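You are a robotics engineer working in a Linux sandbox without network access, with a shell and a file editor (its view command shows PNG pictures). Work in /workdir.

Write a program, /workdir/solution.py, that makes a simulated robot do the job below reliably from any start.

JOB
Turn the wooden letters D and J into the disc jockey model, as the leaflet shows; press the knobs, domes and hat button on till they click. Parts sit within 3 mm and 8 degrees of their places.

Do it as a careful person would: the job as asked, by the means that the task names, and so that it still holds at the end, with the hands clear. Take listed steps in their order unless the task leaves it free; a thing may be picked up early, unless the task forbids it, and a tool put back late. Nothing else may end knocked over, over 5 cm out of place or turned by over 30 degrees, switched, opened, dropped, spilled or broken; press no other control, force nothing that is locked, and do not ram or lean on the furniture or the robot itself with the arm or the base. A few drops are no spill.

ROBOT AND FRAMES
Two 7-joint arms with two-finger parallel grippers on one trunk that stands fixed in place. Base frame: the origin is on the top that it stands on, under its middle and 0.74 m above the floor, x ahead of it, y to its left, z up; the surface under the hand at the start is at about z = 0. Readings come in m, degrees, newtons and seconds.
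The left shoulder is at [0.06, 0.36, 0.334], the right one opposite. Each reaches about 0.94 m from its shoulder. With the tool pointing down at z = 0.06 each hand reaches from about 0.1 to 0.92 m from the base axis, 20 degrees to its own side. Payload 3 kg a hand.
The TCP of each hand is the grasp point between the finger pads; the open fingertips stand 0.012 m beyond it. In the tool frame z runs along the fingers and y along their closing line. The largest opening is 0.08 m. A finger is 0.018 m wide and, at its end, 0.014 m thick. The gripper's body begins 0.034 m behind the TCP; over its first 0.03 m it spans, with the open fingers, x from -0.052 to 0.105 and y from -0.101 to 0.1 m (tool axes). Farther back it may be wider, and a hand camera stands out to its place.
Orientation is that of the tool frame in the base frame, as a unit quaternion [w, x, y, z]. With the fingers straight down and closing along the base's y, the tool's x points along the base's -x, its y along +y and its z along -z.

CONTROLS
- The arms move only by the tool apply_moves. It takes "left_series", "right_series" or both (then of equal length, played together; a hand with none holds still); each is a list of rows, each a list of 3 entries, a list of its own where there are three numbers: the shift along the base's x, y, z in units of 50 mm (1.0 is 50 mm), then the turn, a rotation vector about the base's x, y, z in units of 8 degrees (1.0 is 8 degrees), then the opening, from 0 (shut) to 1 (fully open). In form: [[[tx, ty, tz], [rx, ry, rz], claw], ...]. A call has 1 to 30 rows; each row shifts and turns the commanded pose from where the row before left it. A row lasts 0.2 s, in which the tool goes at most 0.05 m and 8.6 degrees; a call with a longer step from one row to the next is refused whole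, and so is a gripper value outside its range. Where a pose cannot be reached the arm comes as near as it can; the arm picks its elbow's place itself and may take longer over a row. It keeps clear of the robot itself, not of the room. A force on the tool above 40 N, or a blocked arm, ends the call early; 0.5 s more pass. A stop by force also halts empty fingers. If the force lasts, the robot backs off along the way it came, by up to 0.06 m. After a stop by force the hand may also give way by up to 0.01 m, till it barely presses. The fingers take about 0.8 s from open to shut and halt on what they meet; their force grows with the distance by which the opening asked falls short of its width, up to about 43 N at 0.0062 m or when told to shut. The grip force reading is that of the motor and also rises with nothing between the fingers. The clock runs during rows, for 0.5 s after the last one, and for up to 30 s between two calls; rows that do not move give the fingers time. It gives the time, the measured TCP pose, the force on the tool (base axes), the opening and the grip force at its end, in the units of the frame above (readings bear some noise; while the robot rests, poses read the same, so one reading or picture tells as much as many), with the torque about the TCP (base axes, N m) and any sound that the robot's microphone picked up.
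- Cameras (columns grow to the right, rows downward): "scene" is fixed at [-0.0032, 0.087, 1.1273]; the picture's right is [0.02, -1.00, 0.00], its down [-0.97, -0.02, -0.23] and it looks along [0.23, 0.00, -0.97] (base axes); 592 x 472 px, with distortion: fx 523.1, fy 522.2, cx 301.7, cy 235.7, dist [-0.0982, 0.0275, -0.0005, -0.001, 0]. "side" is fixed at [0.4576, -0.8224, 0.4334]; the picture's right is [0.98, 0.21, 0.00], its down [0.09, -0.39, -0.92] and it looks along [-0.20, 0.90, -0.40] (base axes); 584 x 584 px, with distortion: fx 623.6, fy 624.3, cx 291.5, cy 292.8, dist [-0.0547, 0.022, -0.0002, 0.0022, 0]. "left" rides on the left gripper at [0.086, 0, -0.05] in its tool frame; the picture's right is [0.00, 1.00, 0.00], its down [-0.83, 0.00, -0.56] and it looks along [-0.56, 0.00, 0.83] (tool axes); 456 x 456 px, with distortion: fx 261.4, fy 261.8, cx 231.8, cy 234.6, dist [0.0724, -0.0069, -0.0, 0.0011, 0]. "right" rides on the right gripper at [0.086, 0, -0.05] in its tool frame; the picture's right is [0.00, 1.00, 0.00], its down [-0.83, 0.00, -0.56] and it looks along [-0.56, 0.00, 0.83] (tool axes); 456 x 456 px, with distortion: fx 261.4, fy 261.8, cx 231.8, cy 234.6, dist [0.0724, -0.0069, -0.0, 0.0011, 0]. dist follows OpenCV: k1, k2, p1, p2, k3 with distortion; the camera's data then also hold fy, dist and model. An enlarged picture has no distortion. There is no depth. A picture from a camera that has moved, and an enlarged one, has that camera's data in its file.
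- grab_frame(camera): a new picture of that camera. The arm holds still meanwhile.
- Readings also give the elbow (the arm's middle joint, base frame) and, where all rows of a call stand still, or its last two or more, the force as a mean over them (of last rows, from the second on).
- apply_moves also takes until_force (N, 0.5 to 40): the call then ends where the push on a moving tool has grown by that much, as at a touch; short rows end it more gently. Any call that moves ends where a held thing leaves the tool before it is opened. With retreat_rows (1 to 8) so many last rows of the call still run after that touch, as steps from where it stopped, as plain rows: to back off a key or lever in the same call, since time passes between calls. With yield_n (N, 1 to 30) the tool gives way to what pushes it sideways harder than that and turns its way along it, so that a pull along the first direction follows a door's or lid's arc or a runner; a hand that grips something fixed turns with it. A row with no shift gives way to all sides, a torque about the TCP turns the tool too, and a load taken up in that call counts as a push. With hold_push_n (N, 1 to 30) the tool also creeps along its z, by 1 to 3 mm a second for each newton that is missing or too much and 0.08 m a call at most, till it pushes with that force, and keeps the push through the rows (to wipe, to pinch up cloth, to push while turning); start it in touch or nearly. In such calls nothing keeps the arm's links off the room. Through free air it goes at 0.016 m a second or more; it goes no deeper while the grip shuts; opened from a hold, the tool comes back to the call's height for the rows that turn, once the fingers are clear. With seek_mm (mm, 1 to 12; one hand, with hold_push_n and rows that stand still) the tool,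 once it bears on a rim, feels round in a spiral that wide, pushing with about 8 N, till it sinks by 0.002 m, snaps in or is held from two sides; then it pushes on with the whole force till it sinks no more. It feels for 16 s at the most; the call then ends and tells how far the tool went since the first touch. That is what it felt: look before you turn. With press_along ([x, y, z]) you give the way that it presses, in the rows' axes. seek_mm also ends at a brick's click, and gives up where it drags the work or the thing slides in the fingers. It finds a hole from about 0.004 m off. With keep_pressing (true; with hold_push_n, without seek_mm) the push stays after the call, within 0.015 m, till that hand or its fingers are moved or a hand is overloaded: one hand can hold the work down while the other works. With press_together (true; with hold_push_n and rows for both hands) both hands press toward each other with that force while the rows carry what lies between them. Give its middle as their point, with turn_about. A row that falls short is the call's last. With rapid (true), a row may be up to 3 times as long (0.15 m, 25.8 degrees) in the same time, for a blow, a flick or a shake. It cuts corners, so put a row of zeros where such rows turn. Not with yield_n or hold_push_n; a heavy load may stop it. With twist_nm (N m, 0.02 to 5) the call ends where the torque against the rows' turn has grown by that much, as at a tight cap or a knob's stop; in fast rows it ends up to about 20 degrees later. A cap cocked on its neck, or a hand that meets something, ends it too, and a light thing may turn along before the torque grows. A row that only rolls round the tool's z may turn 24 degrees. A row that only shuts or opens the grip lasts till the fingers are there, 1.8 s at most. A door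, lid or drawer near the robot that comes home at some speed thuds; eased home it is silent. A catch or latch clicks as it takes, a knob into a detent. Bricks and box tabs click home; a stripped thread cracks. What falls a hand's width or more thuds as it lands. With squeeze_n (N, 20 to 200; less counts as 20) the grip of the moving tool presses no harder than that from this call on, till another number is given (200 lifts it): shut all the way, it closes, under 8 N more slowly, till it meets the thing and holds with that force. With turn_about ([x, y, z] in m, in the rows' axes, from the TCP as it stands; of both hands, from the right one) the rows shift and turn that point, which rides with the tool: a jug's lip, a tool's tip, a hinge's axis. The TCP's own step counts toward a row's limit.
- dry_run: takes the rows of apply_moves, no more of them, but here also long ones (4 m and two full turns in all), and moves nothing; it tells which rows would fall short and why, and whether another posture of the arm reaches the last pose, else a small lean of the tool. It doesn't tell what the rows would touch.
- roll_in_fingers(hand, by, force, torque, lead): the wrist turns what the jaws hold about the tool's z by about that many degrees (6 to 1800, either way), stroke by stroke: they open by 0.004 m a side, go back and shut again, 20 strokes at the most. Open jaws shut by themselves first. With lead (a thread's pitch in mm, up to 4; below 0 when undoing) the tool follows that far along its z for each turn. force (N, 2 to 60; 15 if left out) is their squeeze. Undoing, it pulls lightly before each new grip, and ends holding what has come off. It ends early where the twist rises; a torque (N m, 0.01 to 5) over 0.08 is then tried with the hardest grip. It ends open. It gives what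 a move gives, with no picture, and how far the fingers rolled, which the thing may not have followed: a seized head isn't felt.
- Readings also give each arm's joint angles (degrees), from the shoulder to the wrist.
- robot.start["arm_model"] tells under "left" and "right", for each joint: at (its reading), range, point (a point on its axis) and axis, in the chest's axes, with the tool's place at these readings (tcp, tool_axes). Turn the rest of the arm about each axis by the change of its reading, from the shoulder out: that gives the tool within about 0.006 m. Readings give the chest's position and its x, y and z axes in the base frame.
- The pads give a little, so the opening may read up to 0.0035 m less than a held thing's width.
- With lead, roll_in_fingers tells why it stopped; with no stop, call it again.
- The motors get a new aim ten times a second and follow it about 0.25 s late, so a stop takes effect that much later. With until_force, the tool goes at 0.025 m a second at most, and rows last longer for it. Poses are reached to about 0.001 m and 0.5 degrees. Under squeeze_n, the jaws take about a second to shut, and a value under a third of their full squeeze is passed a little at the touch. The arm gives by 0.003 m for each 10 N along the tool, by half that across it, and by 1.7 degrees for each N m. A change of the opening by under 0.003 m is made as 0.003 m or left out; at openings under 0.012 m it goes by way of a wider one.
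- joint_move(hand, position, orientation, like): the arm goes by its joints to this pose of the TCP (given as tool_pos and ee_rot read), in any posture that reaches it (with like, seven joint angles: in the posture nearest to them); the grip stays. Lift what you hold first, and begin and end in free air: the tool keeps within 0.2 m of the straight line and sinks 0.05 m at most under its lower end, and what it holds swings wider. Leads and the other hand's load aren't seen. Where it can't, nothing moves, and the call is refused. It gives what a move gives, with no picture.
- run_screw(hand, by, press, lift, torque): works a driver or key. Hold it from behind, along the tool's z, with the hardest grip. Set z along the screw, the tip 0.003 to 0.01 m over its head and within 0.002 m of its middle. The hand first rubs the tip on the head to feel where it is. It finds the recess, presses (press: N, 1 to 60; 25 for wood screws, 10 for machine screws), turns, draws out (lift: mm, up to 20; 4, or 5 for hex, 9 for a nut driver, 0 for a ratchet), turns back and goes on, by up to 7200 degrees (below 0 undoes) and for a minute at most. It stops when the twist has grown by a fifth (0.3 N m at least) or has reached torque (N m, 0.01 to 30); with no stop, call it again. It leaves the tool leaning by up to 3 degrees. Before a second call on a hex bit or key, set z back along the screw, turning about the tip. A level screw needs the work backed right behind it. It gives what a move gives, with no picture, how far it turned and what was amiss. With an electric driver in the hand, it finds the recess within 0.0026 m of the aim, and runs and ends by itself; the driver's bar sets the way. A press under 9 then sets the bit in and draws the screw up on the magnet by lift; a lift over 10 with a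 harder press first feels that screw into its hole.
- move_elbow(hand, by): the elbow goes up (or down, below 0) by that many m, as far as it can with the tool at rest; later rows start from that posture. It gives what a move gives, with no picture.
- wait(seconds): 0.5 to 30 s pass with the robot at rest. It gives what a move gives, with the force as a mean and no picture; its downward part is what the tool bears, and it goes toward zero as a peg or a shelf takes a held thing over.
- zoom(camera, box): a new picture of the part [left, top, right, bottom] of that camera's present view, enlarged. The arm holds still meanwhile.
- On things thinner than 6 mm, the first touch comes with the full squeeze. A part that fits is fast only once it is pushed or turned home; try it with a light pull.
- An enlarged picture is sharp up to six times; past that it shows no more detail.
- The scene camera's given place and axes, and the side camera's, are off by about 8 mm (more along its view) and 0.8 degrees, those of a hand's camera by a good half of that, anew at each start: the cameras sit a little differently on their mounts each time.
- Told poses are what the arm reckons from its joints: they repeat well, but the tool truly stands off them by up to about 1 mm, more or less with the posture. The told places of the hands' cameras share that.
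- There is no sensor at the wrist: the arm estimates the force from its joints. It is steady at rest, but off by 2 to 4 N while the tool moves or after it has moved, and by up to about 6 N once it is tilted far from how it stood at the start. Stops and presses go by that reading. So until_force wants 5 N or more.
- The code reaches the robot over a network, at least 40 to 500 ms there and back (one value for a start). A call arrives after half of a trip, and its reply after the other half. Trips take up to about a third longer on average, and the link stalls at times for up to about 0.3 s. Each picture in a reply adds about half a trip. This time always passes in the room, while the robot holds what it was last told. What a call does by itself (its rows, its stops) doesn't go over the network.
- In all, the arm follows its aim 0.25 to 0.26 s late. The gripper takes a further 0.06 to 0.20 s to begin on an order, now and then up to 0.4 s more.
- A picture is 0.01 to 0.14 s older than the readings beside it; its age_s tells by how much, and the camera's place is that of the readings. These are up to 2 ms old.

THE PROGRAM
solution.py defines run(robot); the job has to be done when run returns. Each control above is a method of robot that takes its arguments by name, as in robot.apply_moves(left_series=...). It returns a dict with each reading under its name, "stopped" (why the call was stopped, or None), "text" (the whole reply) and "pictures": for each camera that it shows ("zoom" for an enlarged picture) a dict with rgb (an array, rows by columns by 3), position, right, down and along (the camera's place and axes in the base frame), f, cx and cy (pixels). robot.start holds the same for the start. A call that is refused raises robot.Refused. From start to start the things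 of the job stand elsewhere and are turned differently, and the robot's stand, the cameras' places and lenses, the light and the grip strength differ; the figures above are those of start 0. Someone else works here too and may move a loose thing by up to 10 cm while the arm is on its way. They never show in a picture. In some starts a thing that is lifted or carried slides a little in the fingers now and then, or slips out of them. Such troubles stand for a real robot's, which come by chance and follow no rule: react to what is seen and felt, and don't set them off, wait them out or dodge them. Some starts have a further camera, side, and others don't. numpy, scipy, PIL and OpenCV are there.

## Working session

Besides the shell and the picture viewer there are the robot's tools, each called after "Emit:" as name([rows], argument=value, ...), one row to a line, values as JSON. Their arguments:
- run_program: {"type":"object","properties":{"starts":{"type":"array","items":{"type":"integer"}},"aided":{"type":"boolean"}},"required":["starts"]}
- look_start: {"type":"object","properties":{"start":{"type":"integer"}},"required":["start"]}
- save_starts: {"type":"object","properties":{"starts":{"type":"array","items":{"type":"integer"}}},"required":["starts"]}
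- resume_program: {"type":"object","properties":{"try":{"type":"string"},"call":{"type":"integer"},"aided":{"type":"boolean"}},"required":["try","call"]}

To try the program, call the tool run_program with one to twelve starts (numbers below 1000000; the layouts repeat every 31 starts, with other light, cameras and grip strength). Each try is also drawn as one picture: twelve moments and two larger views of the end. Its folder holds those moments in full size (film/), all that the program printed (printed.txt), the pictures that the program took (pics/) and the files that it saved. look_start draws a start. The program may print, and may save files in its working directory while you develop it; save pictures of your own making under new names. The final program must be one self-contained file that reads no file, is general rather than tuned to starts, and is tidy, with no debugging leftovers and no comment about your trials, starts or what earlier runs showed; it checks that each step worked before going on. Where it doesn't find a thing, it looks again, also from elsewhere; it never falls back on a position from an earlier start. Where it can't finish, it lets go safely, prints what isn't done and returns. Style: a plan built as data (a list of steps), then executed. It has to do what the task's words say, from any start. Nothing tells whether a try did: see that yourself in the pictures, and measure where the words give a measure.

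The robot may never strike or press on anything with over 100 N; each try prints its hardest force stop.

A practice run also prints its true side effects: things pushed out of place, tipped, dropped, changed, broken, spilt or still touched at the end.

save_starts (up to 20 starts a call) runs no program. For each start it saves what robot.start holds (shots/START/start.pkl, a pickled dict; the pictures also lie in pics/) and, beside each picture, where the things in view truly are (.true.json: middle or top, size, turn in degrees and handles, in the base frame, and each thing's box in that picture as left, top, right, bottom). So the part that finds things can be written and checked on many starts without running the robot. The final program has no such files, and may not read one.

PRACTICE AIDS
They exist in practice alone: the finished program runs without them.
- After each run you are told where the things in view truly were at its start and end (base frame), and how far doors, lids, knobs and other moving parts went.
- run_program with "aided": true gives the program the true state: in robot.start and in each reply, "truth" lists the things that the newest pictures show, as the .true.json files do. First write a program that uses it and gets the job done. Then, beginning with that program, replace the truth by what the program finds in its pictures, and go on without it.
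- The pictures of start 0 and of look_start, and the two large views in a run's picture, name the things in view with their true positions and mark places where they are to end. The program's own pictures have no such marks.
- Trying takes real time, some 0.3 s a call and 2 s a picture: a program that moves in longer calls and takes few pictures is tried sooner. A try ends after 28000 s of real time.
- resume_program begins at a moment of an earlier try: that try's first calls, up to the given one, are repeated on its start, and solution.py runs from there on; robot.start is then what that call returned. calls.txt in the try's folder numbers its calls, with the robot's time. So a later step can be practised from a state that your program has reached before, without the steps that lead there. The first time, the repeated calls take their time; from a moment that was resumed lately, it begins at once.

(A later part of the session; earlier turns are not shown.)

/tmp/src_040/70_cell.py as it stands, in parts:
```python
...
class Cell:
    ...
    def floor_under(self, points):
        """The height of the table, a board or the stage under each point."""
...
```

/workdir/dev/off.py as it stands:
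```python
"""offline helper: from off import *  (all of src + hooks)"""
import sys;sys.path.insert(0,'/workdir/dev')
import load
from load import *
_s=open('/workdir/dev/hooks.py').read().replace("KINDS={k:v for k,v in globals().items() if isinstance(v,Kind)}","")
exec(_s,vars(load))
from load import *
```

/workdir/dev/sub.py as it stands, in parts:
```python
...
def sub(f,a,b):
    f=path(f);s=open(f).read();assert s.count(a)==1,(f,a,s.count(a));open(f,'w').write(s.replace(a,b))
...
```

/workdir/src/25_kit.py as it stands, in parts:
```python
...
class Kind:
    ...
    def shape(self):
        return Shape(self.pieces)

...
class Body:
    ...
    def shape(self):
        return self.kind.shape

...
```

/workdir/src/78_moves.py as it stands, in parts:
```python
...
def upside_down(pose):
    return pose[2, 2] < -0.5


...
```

```bash
cd /workdir; cat src/78_moves.py
```

```text
# ----------------------------------------------------------------------------
# Planning the moves of a part
# ----------------------------------------------------------------------------

EASY = 1.3        # a move that costs less is taken without looking for a better one
STOP_COST = 2.0   # of putting a part down and taking it again
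HASTY = 0.6       # a search with so much haste takes about the first way that it finds
TIP_COST = 0.7    # of letting it drop the last bit into its rest
YAWS = frame(turn(2, np.arange(12) * 30 * DEG))
HOVER = 0.007
SHORT_PUSH = 0.02
LONGEST_PUSH = 0.038  # a part that is pushed further without a new look slips off the fingertip


@dataclass
class Target:
    """Poses at one place, any of which will do for a part, each with the cost of what remains from there."""
    poses: np.ndarray
    costs: np.ndarray
    final: bool = False


@dataclass
class Move:
    cost: float = np.inf
    hand: Hand = None
    part: Body = None
    lanes: list = None  # where it is taken and where it is left
    target: Target = None


def cheapest(moves):
    return min(moves, key=lambda move: move.cost, default=Move())


def takings_of(cell, part, least_gap=LEAST_GAP, shift=0 * X):
    """The sites of those hands that can take a part as it lies, or after a shift; the better placed first.

    A part on a holder is taken over its socket, since it binds on the peg if it is lifted by one end.
    """
    poses = shifted(cell.settled(part), shift) @ part.kind.symmetries
    grasps = grasps_of(part.kind, 6 * MM) if cell.on_holder(part) and least_gap > 0 else grasps_of(part.kind)
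    sites = (Site(hand, part, poses, grasps, False, least_gap) for hand in cell.hands_for(part.centre))
    return [site for site in sites if best_lanes([site], haste=HASTY)[1]]


def leaving(taking, target):
    """The site at which a part, taken at another, is left at a target."""
    return Site(taking.hand, taking.part, target.poses, taking.grasps, True, LEAST_GAP, taking.barred + target.costs)


def plan_move(takings, target, limit=np.inf):
    """The best way to bring a part to a target in one grasp, if it costs less than a limit."""
    best = Move()
    for taking in takings:
        if best.cost > target.costs.min() + EASY:
            cost, lanes = best_lanes([taking, leaving(taking, target)], min(best.cost, limit))
            best = cheapest([best, Move(cost, taking.hand, taking.part, lanes, target)])
    return best


def upside_down(pose):
    return pose[2, 2] < -0.5


def resting_poses(spot, rest):
    return shifted(YAWS @ rest, spot + 0.3 * MM * UP)


def stopover(cell, part, spot, rest, target):
    """A rest on a spot as a target, in those turns from which one more grasp leads to the next target; or None."""
    costs = np.full(len(YAWS), np.inf)
    for hand in cell.hands_for(spot):
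        taking = Site(hand, part, resting_poses(spot, rest), grasps_of(part.kind), False)
        sites = [taking, leaving(taking, target)]
        while (found := best_lanes(sites, costs.min() + 1.5, 300, HASTY))[1]:
            index = taking.parts.index(found[1][0].part)
            costs[index], taking.costs[:, index] = min(costs[index], found[0]), np.inf
    usable, releases = np.isfinite(costs), [rest, *part.kind.tipped(rest)]
    if usable.any():
        return Target(np.concatenate([resting_poses(spot, release)[usable] for release in releases]),
                      np.concatenate([costs[usable] + STOP_COST + TIP_COST * (release is not rest) for release in releases]))


def plan_way(cell, takings, goal, direct=True):
    """The first move of the cheapest way to a goal, with up to two stops on the table."""
    part, best, targets = takings[0].part, plan_move(takings, goal) if direct else Move(), [goal]
    rests = [rest for rest in part.kind.rests if not upside_down(rest)]
    for count in (1, 2):
        stops = []
        for target, spot, rest in itertools.product(targets, cell.free_spots(part), rests):
            if best.cost > count * (STOP_COST + 2 * EASY):
                if stop := stopover(cell, part, spot, rest, target):
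                    stops.append(stop)
                    best = cheapest([best, plan_move(takings, stop, best.cost)])
        targets = sorted(stops, key=lambda stop: stop.costs.min())[:1]
    return best


def final_target(cell, step):
    poses = step.body(cell.model[0]).pose @ step.kind.symmetries
    return Target(poses, np.zeros(len(poses)), final=True)


def choose_move(cell, step, parts, least_gap):
    """The move that brings a step on, with any of some parts."""
    goal, options = final_target(cell, step), [takings for part in parts if (takings := takings_of(cell, part, least_gap))]
    move = cheapest(plan_move(takings, goal, EASY + STOP_COST * (1 + cell.stops[step])) for takings in options)
    return move if move.lanes else cheapest(plan_way(cell, takings, goal) for takings in options)


def last_step_for(part):
    return next(step for step in PLAN[::-1] if step.kind is part.kind)


def plan_clearing(cell, part):
    """A move that brings a part that lies upside down out to a free spot, to be turned over where there is room."""
    rest = max(part.kind.rests, key=lambda rest: rest[2, :3] @ part.pose[2, :3])
    takings = takings_of(cell, part) if upside_down(rest) else []
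    return cheapest(plan_move(takings, Target(resting_poses(spot, rest), np.zeros(len(YAWS))))
                    for spot in cell.free_spots(part, 2) if norm(spot - part.centre) > 0.05)


def plan_aside(cell, part):
    """A move that puts a part on a free spot until its turn comes."""
    takings = takings_of(cell, part)
    move = plan_way(cell, takings, final_target(cell, last_step_for(part)), direct=False) if takings else Move()
    return move if move.lanes else plan_clearing(cell, part)


def gets_hemmed_in(cell, part):
    """Whether a part would be out of reach behind the model by the time that it is needed."""
    earlier = PLAN[:PLAN.index(last_step_for(part))]
    if norm(part.centre - cell.model[0].centre) > 0.25 or len(earlier) < 2:
        return False
    with cell.supposing(cell.model[:1] + [step.body(cell.model[0]) for step in earlier],
                        [other for other in cell.loose if last_step_for(other) not in earlier]):
        return not takings_of(cell, part)


def blockers(cell, step, parts):
    """The other loose parts that bar the best move for a step."""
    with cell.supposing(cell.model, parts):
        lanes = choose_move(cell, step, parts, LEAST_GAP).lanes or []
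    places = [(place, lane.width + SLACK) for lane in lanes for way in lane.ways
              for start, end in zip([lane.pose, *way], way) for place in (start, *stations(start, end, 0.018))]
    return [other for other in cell.loose if other not in parts
            and any(np.isinf(tightness(hand_distances(other.cloud, *place), LEAST_GAP)) for place in places)]


def lane_to(hand, target):
    """The lane along which a hand can leave its load at a target, or None."""
    grasp = Grasps.single(inverse(hand.load.pose), hand.load_width)
    for least_gap in (LEAST_GAP, -1 * MM):
        lanes = best_lanes([Site(hand, hand.load, target.poses, grasp, True, least_gap, target.costs)])[1]
        if lanes:
            return lanes[0]


def lane_aside(hand):
    """A lane that leaves the load on a free spot: on a face if that can be, else as it hangs from the fingers."""
    hanging = hand.load.moved(frame(TOOL_DOWN))
    lowest = min(hanging.cloud[:, 2].min(), -FINGER_BOXES[0, 1, 2] - 2 * MM)
    rests = [] if hand.load_in_doubt else [rest for rest in hand.load.kind.rests if not upside_down(rest)]
    for rest in rests + [shifted(hanging.pose, -lowest * UP)]:
        for spot in hand.cell.free_spots(hand.load, 4):
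            if lane := lane_to(hand, Target(resting_poses(spot, rest), np.zeros(len(YAWS)))):
                return lane
    raise NoWay('there is no room to put the part down')


def touches(part, point, others):
    """Ways to hold the shut fingertips just over a point on a part, to come down clear of other bodies; as grasps."""
    tips, found = FINGER_BOXES[0, 1] * np.array([(1, 1, 1), (1, -1, 1), (-1, 1, 1), (-1, -1, 1)]), []
    around = np.vstack([body.cloud for body in others])
    for group, angles in enumerate(itertools.product(range(0, 360, 15), range(-45, 46, 15), (-12, 0, 12))):
        yaw, lean, roll = np.array(angles) * DEG
        rot = part.pose[:3, :3] @ turn(2, yaw) @ TOOL_DOWN @ turn(1, lean) @ turn(0, roll)
        pose = frame(rot, point - rot @ tips[tips @ rot[2] < (tips @ rot[2]).min() + 0.1 * MM].mean(0))
        cost = 1.5 * abs(lean) + 5 * abs(roll) + tightness(hand_distances(around, shifted(pose, -MM * UP), 0), LEAST_GAP)
        if np.isfinite(cost) and min(hand_distances(part.cloud, pose, 0)) > -3 * MM:
            found.append((inverse(part.pose) @ shifted(pose, HOVER * UP), 0.0, cost, group))
    return found and Grasps(*map(np.array, zip(*found)))


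def plan_press(cell, part):
    """A way to press on the top of a part, over its socket. The toy's arms are pressed off the side of the neck."""
    axis = np.outer(np.arange(0, 0.07, 0.1 * MM), Z)
    top = carry(part.pose, axis[part.shape.depth(axis) < 0][-1])
    if part.step.binds:
        top += 2 * MM * np.sign(part.step.seat[0]) * part.pose[:3, 0]
    grasps, best = touches(part, top, cell.near(top, without=[part])), Move()
    for hand in cell.hands_for(part.centre) if grasps else ():
        cost, lanes = best_lanes([Site(hand, part, part.pose[None], grasps, False)], best.cost - 0.3)
        best = cheapest([best, Move(cost, hand, part, lanes)])
    return best


def room_round(cell, part, shifts):
    """How far, as far as it matters, a part lies from the robot's feet and from all that is tall, after some shifts."""
    places = (part.centre + shifts)[:, :2]
    points = np.vstack([cell.cloth] + [body.cloud for body in cell.near(part.centre, without=[part])])
    tall = cKDTree(np.vstack([points[points[:, 2] > 0.03, :2], -TABLE]))
    off_walls = (cell.corner[:2] - places).min(1)
    return np.minimum.reduce([tall.query(places)[0], off_walls, off_feet(cell, places)]).clip(max=0.12)


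def off_feet(cell, places):
    return np.min([norm(places[:, :2] - hand.chain.shoulder[:2]) for hand in cell.hands], 0) - 0.15


def free_slides(cell, part):
    """Distinct shifts by which a part can slide without running into anything; to the roomiest new place first."""
    points, slides = part.cloud[spread_out(part.cloud, 80)], []
    others = cell.near(part.centre, without=[part])
    cloth = cKDTree(np.vstack([cell.cloth, UP]))
    for direction in turn(2, np.arange(24) * 15 * DEG) @ X:
        shifts = np.outer(np.arange(0, 0.121, 0.005), direction)
        swept, berths = points + shifts[:, None], off_feet(cell, part.centre + shifts)
        gaps = np.array([cloth.query(swept)[0].min(1)]
                        + [body.shape.depth(carry(inverse(body.pose), swept)).min(1) for body in others])
        free = np.all(gaps > np.minimum(gaps[:, :1], 2 * MM) - 1 * MM, 0) & cell.on_table(part.centre + shifts, 0.03)
        free &= berths > min(berths[0], 0.06) - 2 * MM
        slides += list(shifts[np.logical_and.accumulate(free)][4::3])
    slides = np.reshape(slides, (-1, 3))
    merits = room_round(cell, part, slides) - 0.3 * norm(slides) + cell.rng.normal(0, 0.05 * cell.whim, len(slides))
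    for place in cell.dead_ends:
        merits -= 0.02 * (norm(part.centre + 0.02 * slides / norm(slides)[:, None] - place) < norm(part.centre - place))
    while np.isfinite(merits).any():
        best = slides[merits.argmax()]
        merits[norm(slides - best) < 0.35 * norm(best)] = -np.inf
        yield best


def last_passage(points, boxes, way):
    """How far points have to go along a way until the last has left some boxes, and which point that is."""
    times = (boxes[:, :, None] - points) / np.where(np.abs(way) < 1e-6, 1e-6, way)
    entries, exits = times.min(1).max(-1), times.max(1).min(-1)
    exits = np.where(entries < exits, exits, -np.inf).max(0)
    return exits.max(), exits.argmax()


def pushes(part, slide):
    """Ways to hold a fingertip low behind a part, the hand shut or wide open, as grasps. Square on and central is cheap."""
    way, points, found = unit(slide), part.cloud[spread_out(part.cloud, 200)], []
    middle = np.r_[carry(part.pose, part.kind.middle)[:2], points[:, 2].min()]
    pair, finger = FINGER_BOXES.copy(), FINGER_BOXES + MAX_OPENING / 2 * Y
    pair[:, 0, 1] = -pair[:, 1, 1]
    pushers = [(0, pair, 0)] + [(MAX_OPENING, np.sort(finger * [1, side, 1], 1), side * roll * DEG)
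                                for side in (1, -1) for roll in (0, 15)]
    ways = itertools.product(np.arange(24) * 15 * DEG, np.arange(-45, 46, 15) * DEG, pushers)
    for group, (yaw, lean, (opening, boxes, roll)) in enumerate(ways):
        rot = turn(2, np.arctan2(way[1], way[0]) + yaw) @ TOOL_DOWN @ turn(1, lean) @ turn(0, roll)
        tip = box_corners(boxes[:1]) @ rot.T
        tip = tip[tip[:, 2] < tip[:, 2].min() + 0.1 * MM].mean(0)
        for aside, height in itertools.product((0, 0.01, -0.01), (2.5 * MM, 8.5 * MM)):
            place = middle + aside * np.cross(UP, way) + height * UP - tip
            (clear, _), (firm, contact) = (last_passage((points - place) @ rot, boxes + [[-margin], [margin]], way @ rot)
                                           for margin in (3 * MM, -2 * MM))
            if firm > max(clear - 0.4 * norm(slide), -1):
                cost = (abs(np.sin(2 * yaw)) + 60 * abs(aside) + 50 * height + 0.5 * bool(opening) + 20 * (clear - firm)
                        + 2 * abs(roll) + 60 * max(0, points[contact, 2] - middle[2] - 0.02))
                found.append((inverse(part.pose) @ frame(rot, place - clear * way), opening - SLACK, cost, group))
    return Grasps(*map(np.array, zip(*found)))


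def plan_slide(cell, part, slide):
    """The best way to push a part by a given shift."""
    lying = Body(part.kind, cell.settled(part))
    grasps, best = pushes(lying, slide), Move()
    for hand in cell.hands_for(part.centre):
        cost, lanes = best_lanes([Site(hand, part, lying.pose[None], grasps, False, slide=slide)], best.cost - 0.5, 800, 0.2)
        best = cheapest([best, Move(cost, hand, part, lanes)])
    return best


def plan_nudge(cell, part):
    """A push over the first stretch of a way to where a part can be taken; failing that, of one to no less room."""
    def stretches():
        useful, others = [], []
        for slide in itertools.islice(free_slides(cell, part), 24):
            if takings_of(cell, part, shift=slide):
                useful.append(slide)
                yield slide, LONGEST_PUSH
            elif np.diff(room_round(cell, part, np.outer([0, 1], slide)))[0] > -3 * MM - 0.05 * cell.whim:
                others.append(slide)
        yield from itertools.product(useful, [SHORT_PUSH])
        yield from itertools.product(others, [LONGEST_PUSH, SHORT_PUSH])

    tried = []
    for slide, longest in () if cell.on_holder(part) else stretches():
        stretch = unit(slide) * min(norm(slide) + 3 * MM, longest)
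        if all(norm(stretch - other) > 3.5 * MM for other in tried):
            tried.append(stretch)
            if (move := plan_slide(cell, part, stretch)).lanes:
                return move
    return Move()


def plan_rescue(cell, step):
    """A move that brings out a part of a later step which the growing model would hem in, if there is one."""
    for part in cell.loose:
        if part.kind is not step.kind and part not in cell.vetted and cell.rescues < 6:
            cell.vetted.append(part)
            if gets_hemmed_in(cell, part):
                cell.rescues += 1
                move = plan_aside(cell, part)
                move = move if move.lanes else plan_nudge(cell, part)
                if move.lanes:
                    return move


def plan_fetch(cell, step, parts):
    """The move for one of some parts; failing that, one that makes room for it, or one that passes by a hair."""
    move = choose_move(cell, step, parts, LEAST_GAP)
    if not move.lanes and cell.attempts[step] % 4 < 3:
        move = cheapest(plan_aside(cell, other) for other in blockers(cell, step, parts))
        move = move if move.lanes else cheapest(plan_clearing(cell, part) for part in parts)
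        move = move if move.lanes else cheapest(plan_nudge(cell, part) for part in parts)
    move = move if move.lanes else choose_move(cell, step, parts, -1.5 * MM)
    if not move.lanes:
        cell.attempts[step] += 2
        raise Setback('there is no way to take the part')
    return move
```

```bash
cd /workdir; grep -n "def free_spots" -A32 src/70_cell.py; cat tmp/p19.py; grep -n "RECORD" -A3 src/25_kit.py | head -30
```

```text
163:    def free_spots(self, part, count=3):
164-        """Places with a level floor and room round them, where a part can be put down; the best first."""
165-        spots = np.mgrid[0.2:self.corner[0] - 0.12:0.02, -0.5:0.51:0.02, :1].reshape(3, -1).T
166-        ring = turn(2, np.arange(12) * 30 * DEG) @ X
167-        floors = self.floor_under(spots[:, None] + np.vstack([ring * part.shape.radius * share for share in (0.5, 1.2)]))
168-        spots = (spots + floors[:, :1] * UP)[(np.ptp(floors, axis=1) == 0) & self.on_table(spots, 0.14)]
169-        points = np.vstack([self.cloth] + [body.cloud for body in self.bodies if body is not part])
170-        room = cKDTree(points[points[:, 2] > 0.008, :2]).query(spots[:, :2])[0]
171-        merit = np.minimum(room, 0.12) - 0.3 * np.abs(spots[:, 0] - 0.38) - 0.08 * np.abs(spots[:, 1])
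172-        merit = np.where(room > part.shape.radius + 0.02, merit + self.rng.normal(0, 0.1 * self.whim, len(merit)), -np.inf)
173-        for _ in range(count):
174-            if np.isfinite(merit.max()):
175-                yield spots[merit.argmax()]
176-                merit[norm(spots - spots[merit.argmax()]) < 0.1] = -np.inf
177-
178-    def move_model(self, motion, pivot):
179-        for body in self.model:
180-            body.move(level(motion, pivot))
181-
182-    def hands_for(self, point):
183-        """The hands, the better placed first."""
184-        return sorted(self.hands, key=lambda hand: norm(hand.chain.shoulder - point) + 0.1 * hand.parked - bool(hand.load))
185-
186-    # -- taking pictures
187-
188-    def first_look(self):
189-        views = [View(self.call('zoom', camera=name, box=[0, 0, *picture['rgb'].shape[1::-1]])['pictures']['zoom'],
190-                      Camera()) for name, picture in self.robot.start['pictures'].items()]
191-        self.corner = find_corner(views)
192-        self.furniture = [Body(LEAFLET, frame(pos=self.corner + LEAFLET_FROM_CORNER))]
193-
194-    def overview(self, hand, eye, target):
195-        """Pictures of the table from about a given place."""
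"""a face-down record at given places, model standing up to a step"""
from p1 import *
L,last=int(sys.argv[1]),sys.argv[2]
for xy in sys.argv[3:]:
    c=stock(L);st=PLAN[3]
    for s in PLAN:
        if s.name==last: break
        P=[b for b in c.loose if b.kind is s.kind]
        if P: c.loose.remove(P[0])
        if s is not st: c.model.append(s.body(c.model[0]))
    x,y=eval(xy);c.loose.append(Body(RECORD,frame(turn(0,np.pi),[x*MM,y*MM,9*MM])));c.vetted=list(c.loose)
    print(xy,sim_step(c,st)[0],flush=True)
158:RECORD = Kind(painted('black', lathe([(21, 0), (21, 9)], 48)) + painted('yellow', patch(8.1, 9))
159-              + painted('black', patch(4.5, 9, 2)),
160-              ROUND, [(X, 42, [(0, 0, 6), (0, 0, 3)]), (Z, 9, [(14, 0, 4.5)]), (X, 42, [(0, 0, 0)], 1)], 'yellow')
161-MIXER = Kind(painted('purple', slab(28, 48, (0, 14)))
```

```bash
cd /workdir; cat src/90_run.py
```

```text
# ----------------------------------------------------------------------------
# Carrying out the plan
# ----------------------------------------------------------------------------

ATTEMPTS = (16, 24)  # for each step, in the first pass over the plan and by the end of the second


def prepare(cell):
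    """Finds the table, how the hands' cameras sit, the stage and the parts."""
    if not cell.hands[-1].calibrated:
        cell.first_look()
        for hand in cell.hands:
            hand.calibrate()
    views = cell.survey()
    cell.find_furniture(views)
    if not cell.model:
        raise NoWay('the stage was not found')
    cell.identify(views, cell.table_middle, TABLE[1] / 2)
    if cell.missing():
        cell.review_table()


def clear_up(cell):
    """Brings the hands into free air, and looks again wherever something has gone wrong."""
    for hand in cell.hands:
        hand.back_out()
    if not cell.model:
        prepare(cell)
    while cell.doubts and cell.in_time:
        cell.review(cell.doubts.pop())


def deliver(cell, hand, step):
    """Fits a hand's load in its place if that can be done as it is held; else puts it down."""
    lane = None
    if step and hand.load.kind is step.kind and hand.misfits < 3 and not hand.load_in_doubt:
        lane = lane_to(hand, final_target(cell, step))
    if lane:
        fit_on(cell, hand, step, lane)
    else:
        set_down(cell, hand, lane_aside(hand))


def carry_out(cell, move, step):
    """Pushes a part, or takes it and leaves it at its target."""
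    if move.lanes[0].slide.any():
        nudge(cell, move)
        return
    take(cell, move)
    if not move.target.final and move.part.kind is step.kind:
        cell.stops[step] += 1
    lane = not move.target.final and not move.hand.load_in_doubt and lane_to(move.hand, move.target)
    if lane:
        set_down(cell, move.hand, lane)
    else:
        deliver(cell, move.hand, step)


def advance(cell, step):
    """Does the next thing that a step calls for. A part that has fallen on the stage is taken before its twin."""
    holding, parts = [hand for hand in cell.hands if hand.load], [part for part in cell.loose if part.kind is step.kind]
    if holding:
        deliver(cell, holding[0], step)
    elif cell.placed(step):
        press_home(cell, cell.placed(step))
    elif parts:
        fallen = [part for part in parts if cell.floor_under(part.centre) > 10 * MM]
        carry_out(cell, plan_rescue(cell, step) or plan_fetch(cell, step, fallen or parts), step)
    else:
        cell.attempts[step] += 4
        cell.review_table()


def attempt(cell, name, action, *arguments):
    """Tries an action; notes what went wrong, if anything, so that the next attempt goes another way."""
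    try:
        clear_up(cell)
        action(cell, *arguments)
        return True
    except Exception as trouble:
        say('TROUBLE', name, repr(trouble), '' if isinstance(trouble, Setback) else traceback.format_exc())  #D
        print(f'{name}: {trouble}')
        cell.note_setback(look_again=not isinstance(trouble, NoWay))
        return False


def work_on(cell, step):
    """Advances a step, unless a new look has shown that it is done or that an earlier one isn't."""
    if step is cell.next_step():
        cell.step = step
        advance(cell, step)


def assemble(cell):
    """Works through the plan, always on the first step that is open; looks the model over at the end."""
    for cell.patience in ATTEMPTS:
        for _ in range(3):
            while step := cell.next_step():
                say('==', step.name, cell.attempts[step])  #D
                attempt(cell, step.name, work_on, step)
                cell.attempts[step] += 1
                if cell.done(step):
                    cell.forget_setbacks()
                    if step.inspected:
                        attempt(cell, 'inspection', Cell.inspect)
                    checkpoint(cell, 's%d' % PLAN.index(step))  #D
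            if not cell.in_time or attempt(cell, 'inspection', Cell.inspect) and not cell.next_step():
                break
        if all(map(cell.done, PLAN)):
            return


def finish(cell):
    """Puts down what is still held, and takes the hands out of the way."""
    for hand in cell.hands:
        if hand.load:
            deliver(cell, hand, None)
    for hand in cell.hands:
        hand.park()


def run(robot):
    cell = resumed(robot) or Cell(robot)  #D
    cell = Cell(robot)  #F
    if any(attempt(cell, 'finding the things', clear_up) for _ in range(4)):
        checkpoint(cell, 'stock')  #D
        assemble(cell)
        any(attempt(cell, 'finishing', finish) for _ in range(4))
    undone = [step.name for step in PLAN if not cell.done(step)]
    print('Not done: ' + ', '.join(undone) if undone else 'The disc jockey model is complete.')
    say('END', undone, 'rss', __import__('resource').getrusage(0).ru_maxrss // 1024)  #D
```

```bash
cd /workdir; cat > /tmp/ed.py <<'E'
from sub import *
sub('70_cell','''        """Places with a level floor and room round them, where a part can be put down; the best first."""
''','''        """Places with a level floor and room round them, where a part can be put down; the best first.

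        A part that lies upside down is best turned over near a board's edge, beside which the hand can come lower.
        """
''')
sub('70_cell','''        merit = np.where(room > part.shape.radius''','''        if upside_down(part.pose):
            merit += 0.1 * (self.floor_under(spots[:, None] + 0.05 * ring) < spots[:, 2:]).any(1)
        merit = np.where(room > part.shape.radius''')
E
PYTHONPATH=dev python /tmp/ed.py; grep -n "def floor_under" -A10 src/70_cell.py; grep -n "def upside_down" src/*.py; cd tmp; for L in 29 12 3 17; do echo L $L; timeout 130 python p19.py $L mixer 481,172 300,-100 420,-20 2>&1 | tail -3; done
```

```text
136:    def floor_under(self, points):
137-        """The height of the table, a board or the stage under each point."""
138-        floor = np.zeros(points.shape[:-1])
139-        for body in self.furniture + self.model[:1]:
140-            corners = body.shape.corners[:8]
141-            over = box_distance(carry(inverse(body.pose), points)[..., :2], corners.min(0)[:2], corners.max(0)[:2]) < 0
142-            floor = np.maximum(floor, over * corners[:, 2].max())
143-        return floor
144-
145-    def on_holder(self, part):
146-        """Whether a part sits on one of the right board's pegs."""
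src/78_moves.py:64:def upside_down(pose):
L 29
L 12
481,172  NONE (481,172,4.5)y0^180 36s
L 3
L 17
481,172  | (481,172,4.5)y0^180 l 3.5 w42 0/0 | (380,-140,10.5)y106^180 r 15.8 w42 30/60 | (240,-20,27.0)y150^90 l 2.6 w42 30/60 93s
```

```bash
cd /workdir/tmp; (timeout 280 python p19.py 29 mixer 481,172 300,-100 > /tmp/o1.txt 2>&1 &) ; timeout 280 python p19.py 12 mixer 300,-100 420,-20 380,100 2>&1 | tail -3; sleep 1; cat /tmp/o1.txt
```

```text
300,-100  | NUDGE (300,-100,4.5)y0^180 r 2.7 w72 15 [ 10. -17.   0.] NONE (308,-115,4.5)y0^180 108s
481,172  | (481,172,4.5)y0^180 l 1.3 w42 0/0 | (380,-120,10.5)y-134^180 l 11.9 w42 30/60 | (320,440,27.0)y0^90 l 2.7 w42 45/45 158s
300,-100  NONE (300,-100,4.5)y0^180 78s
```

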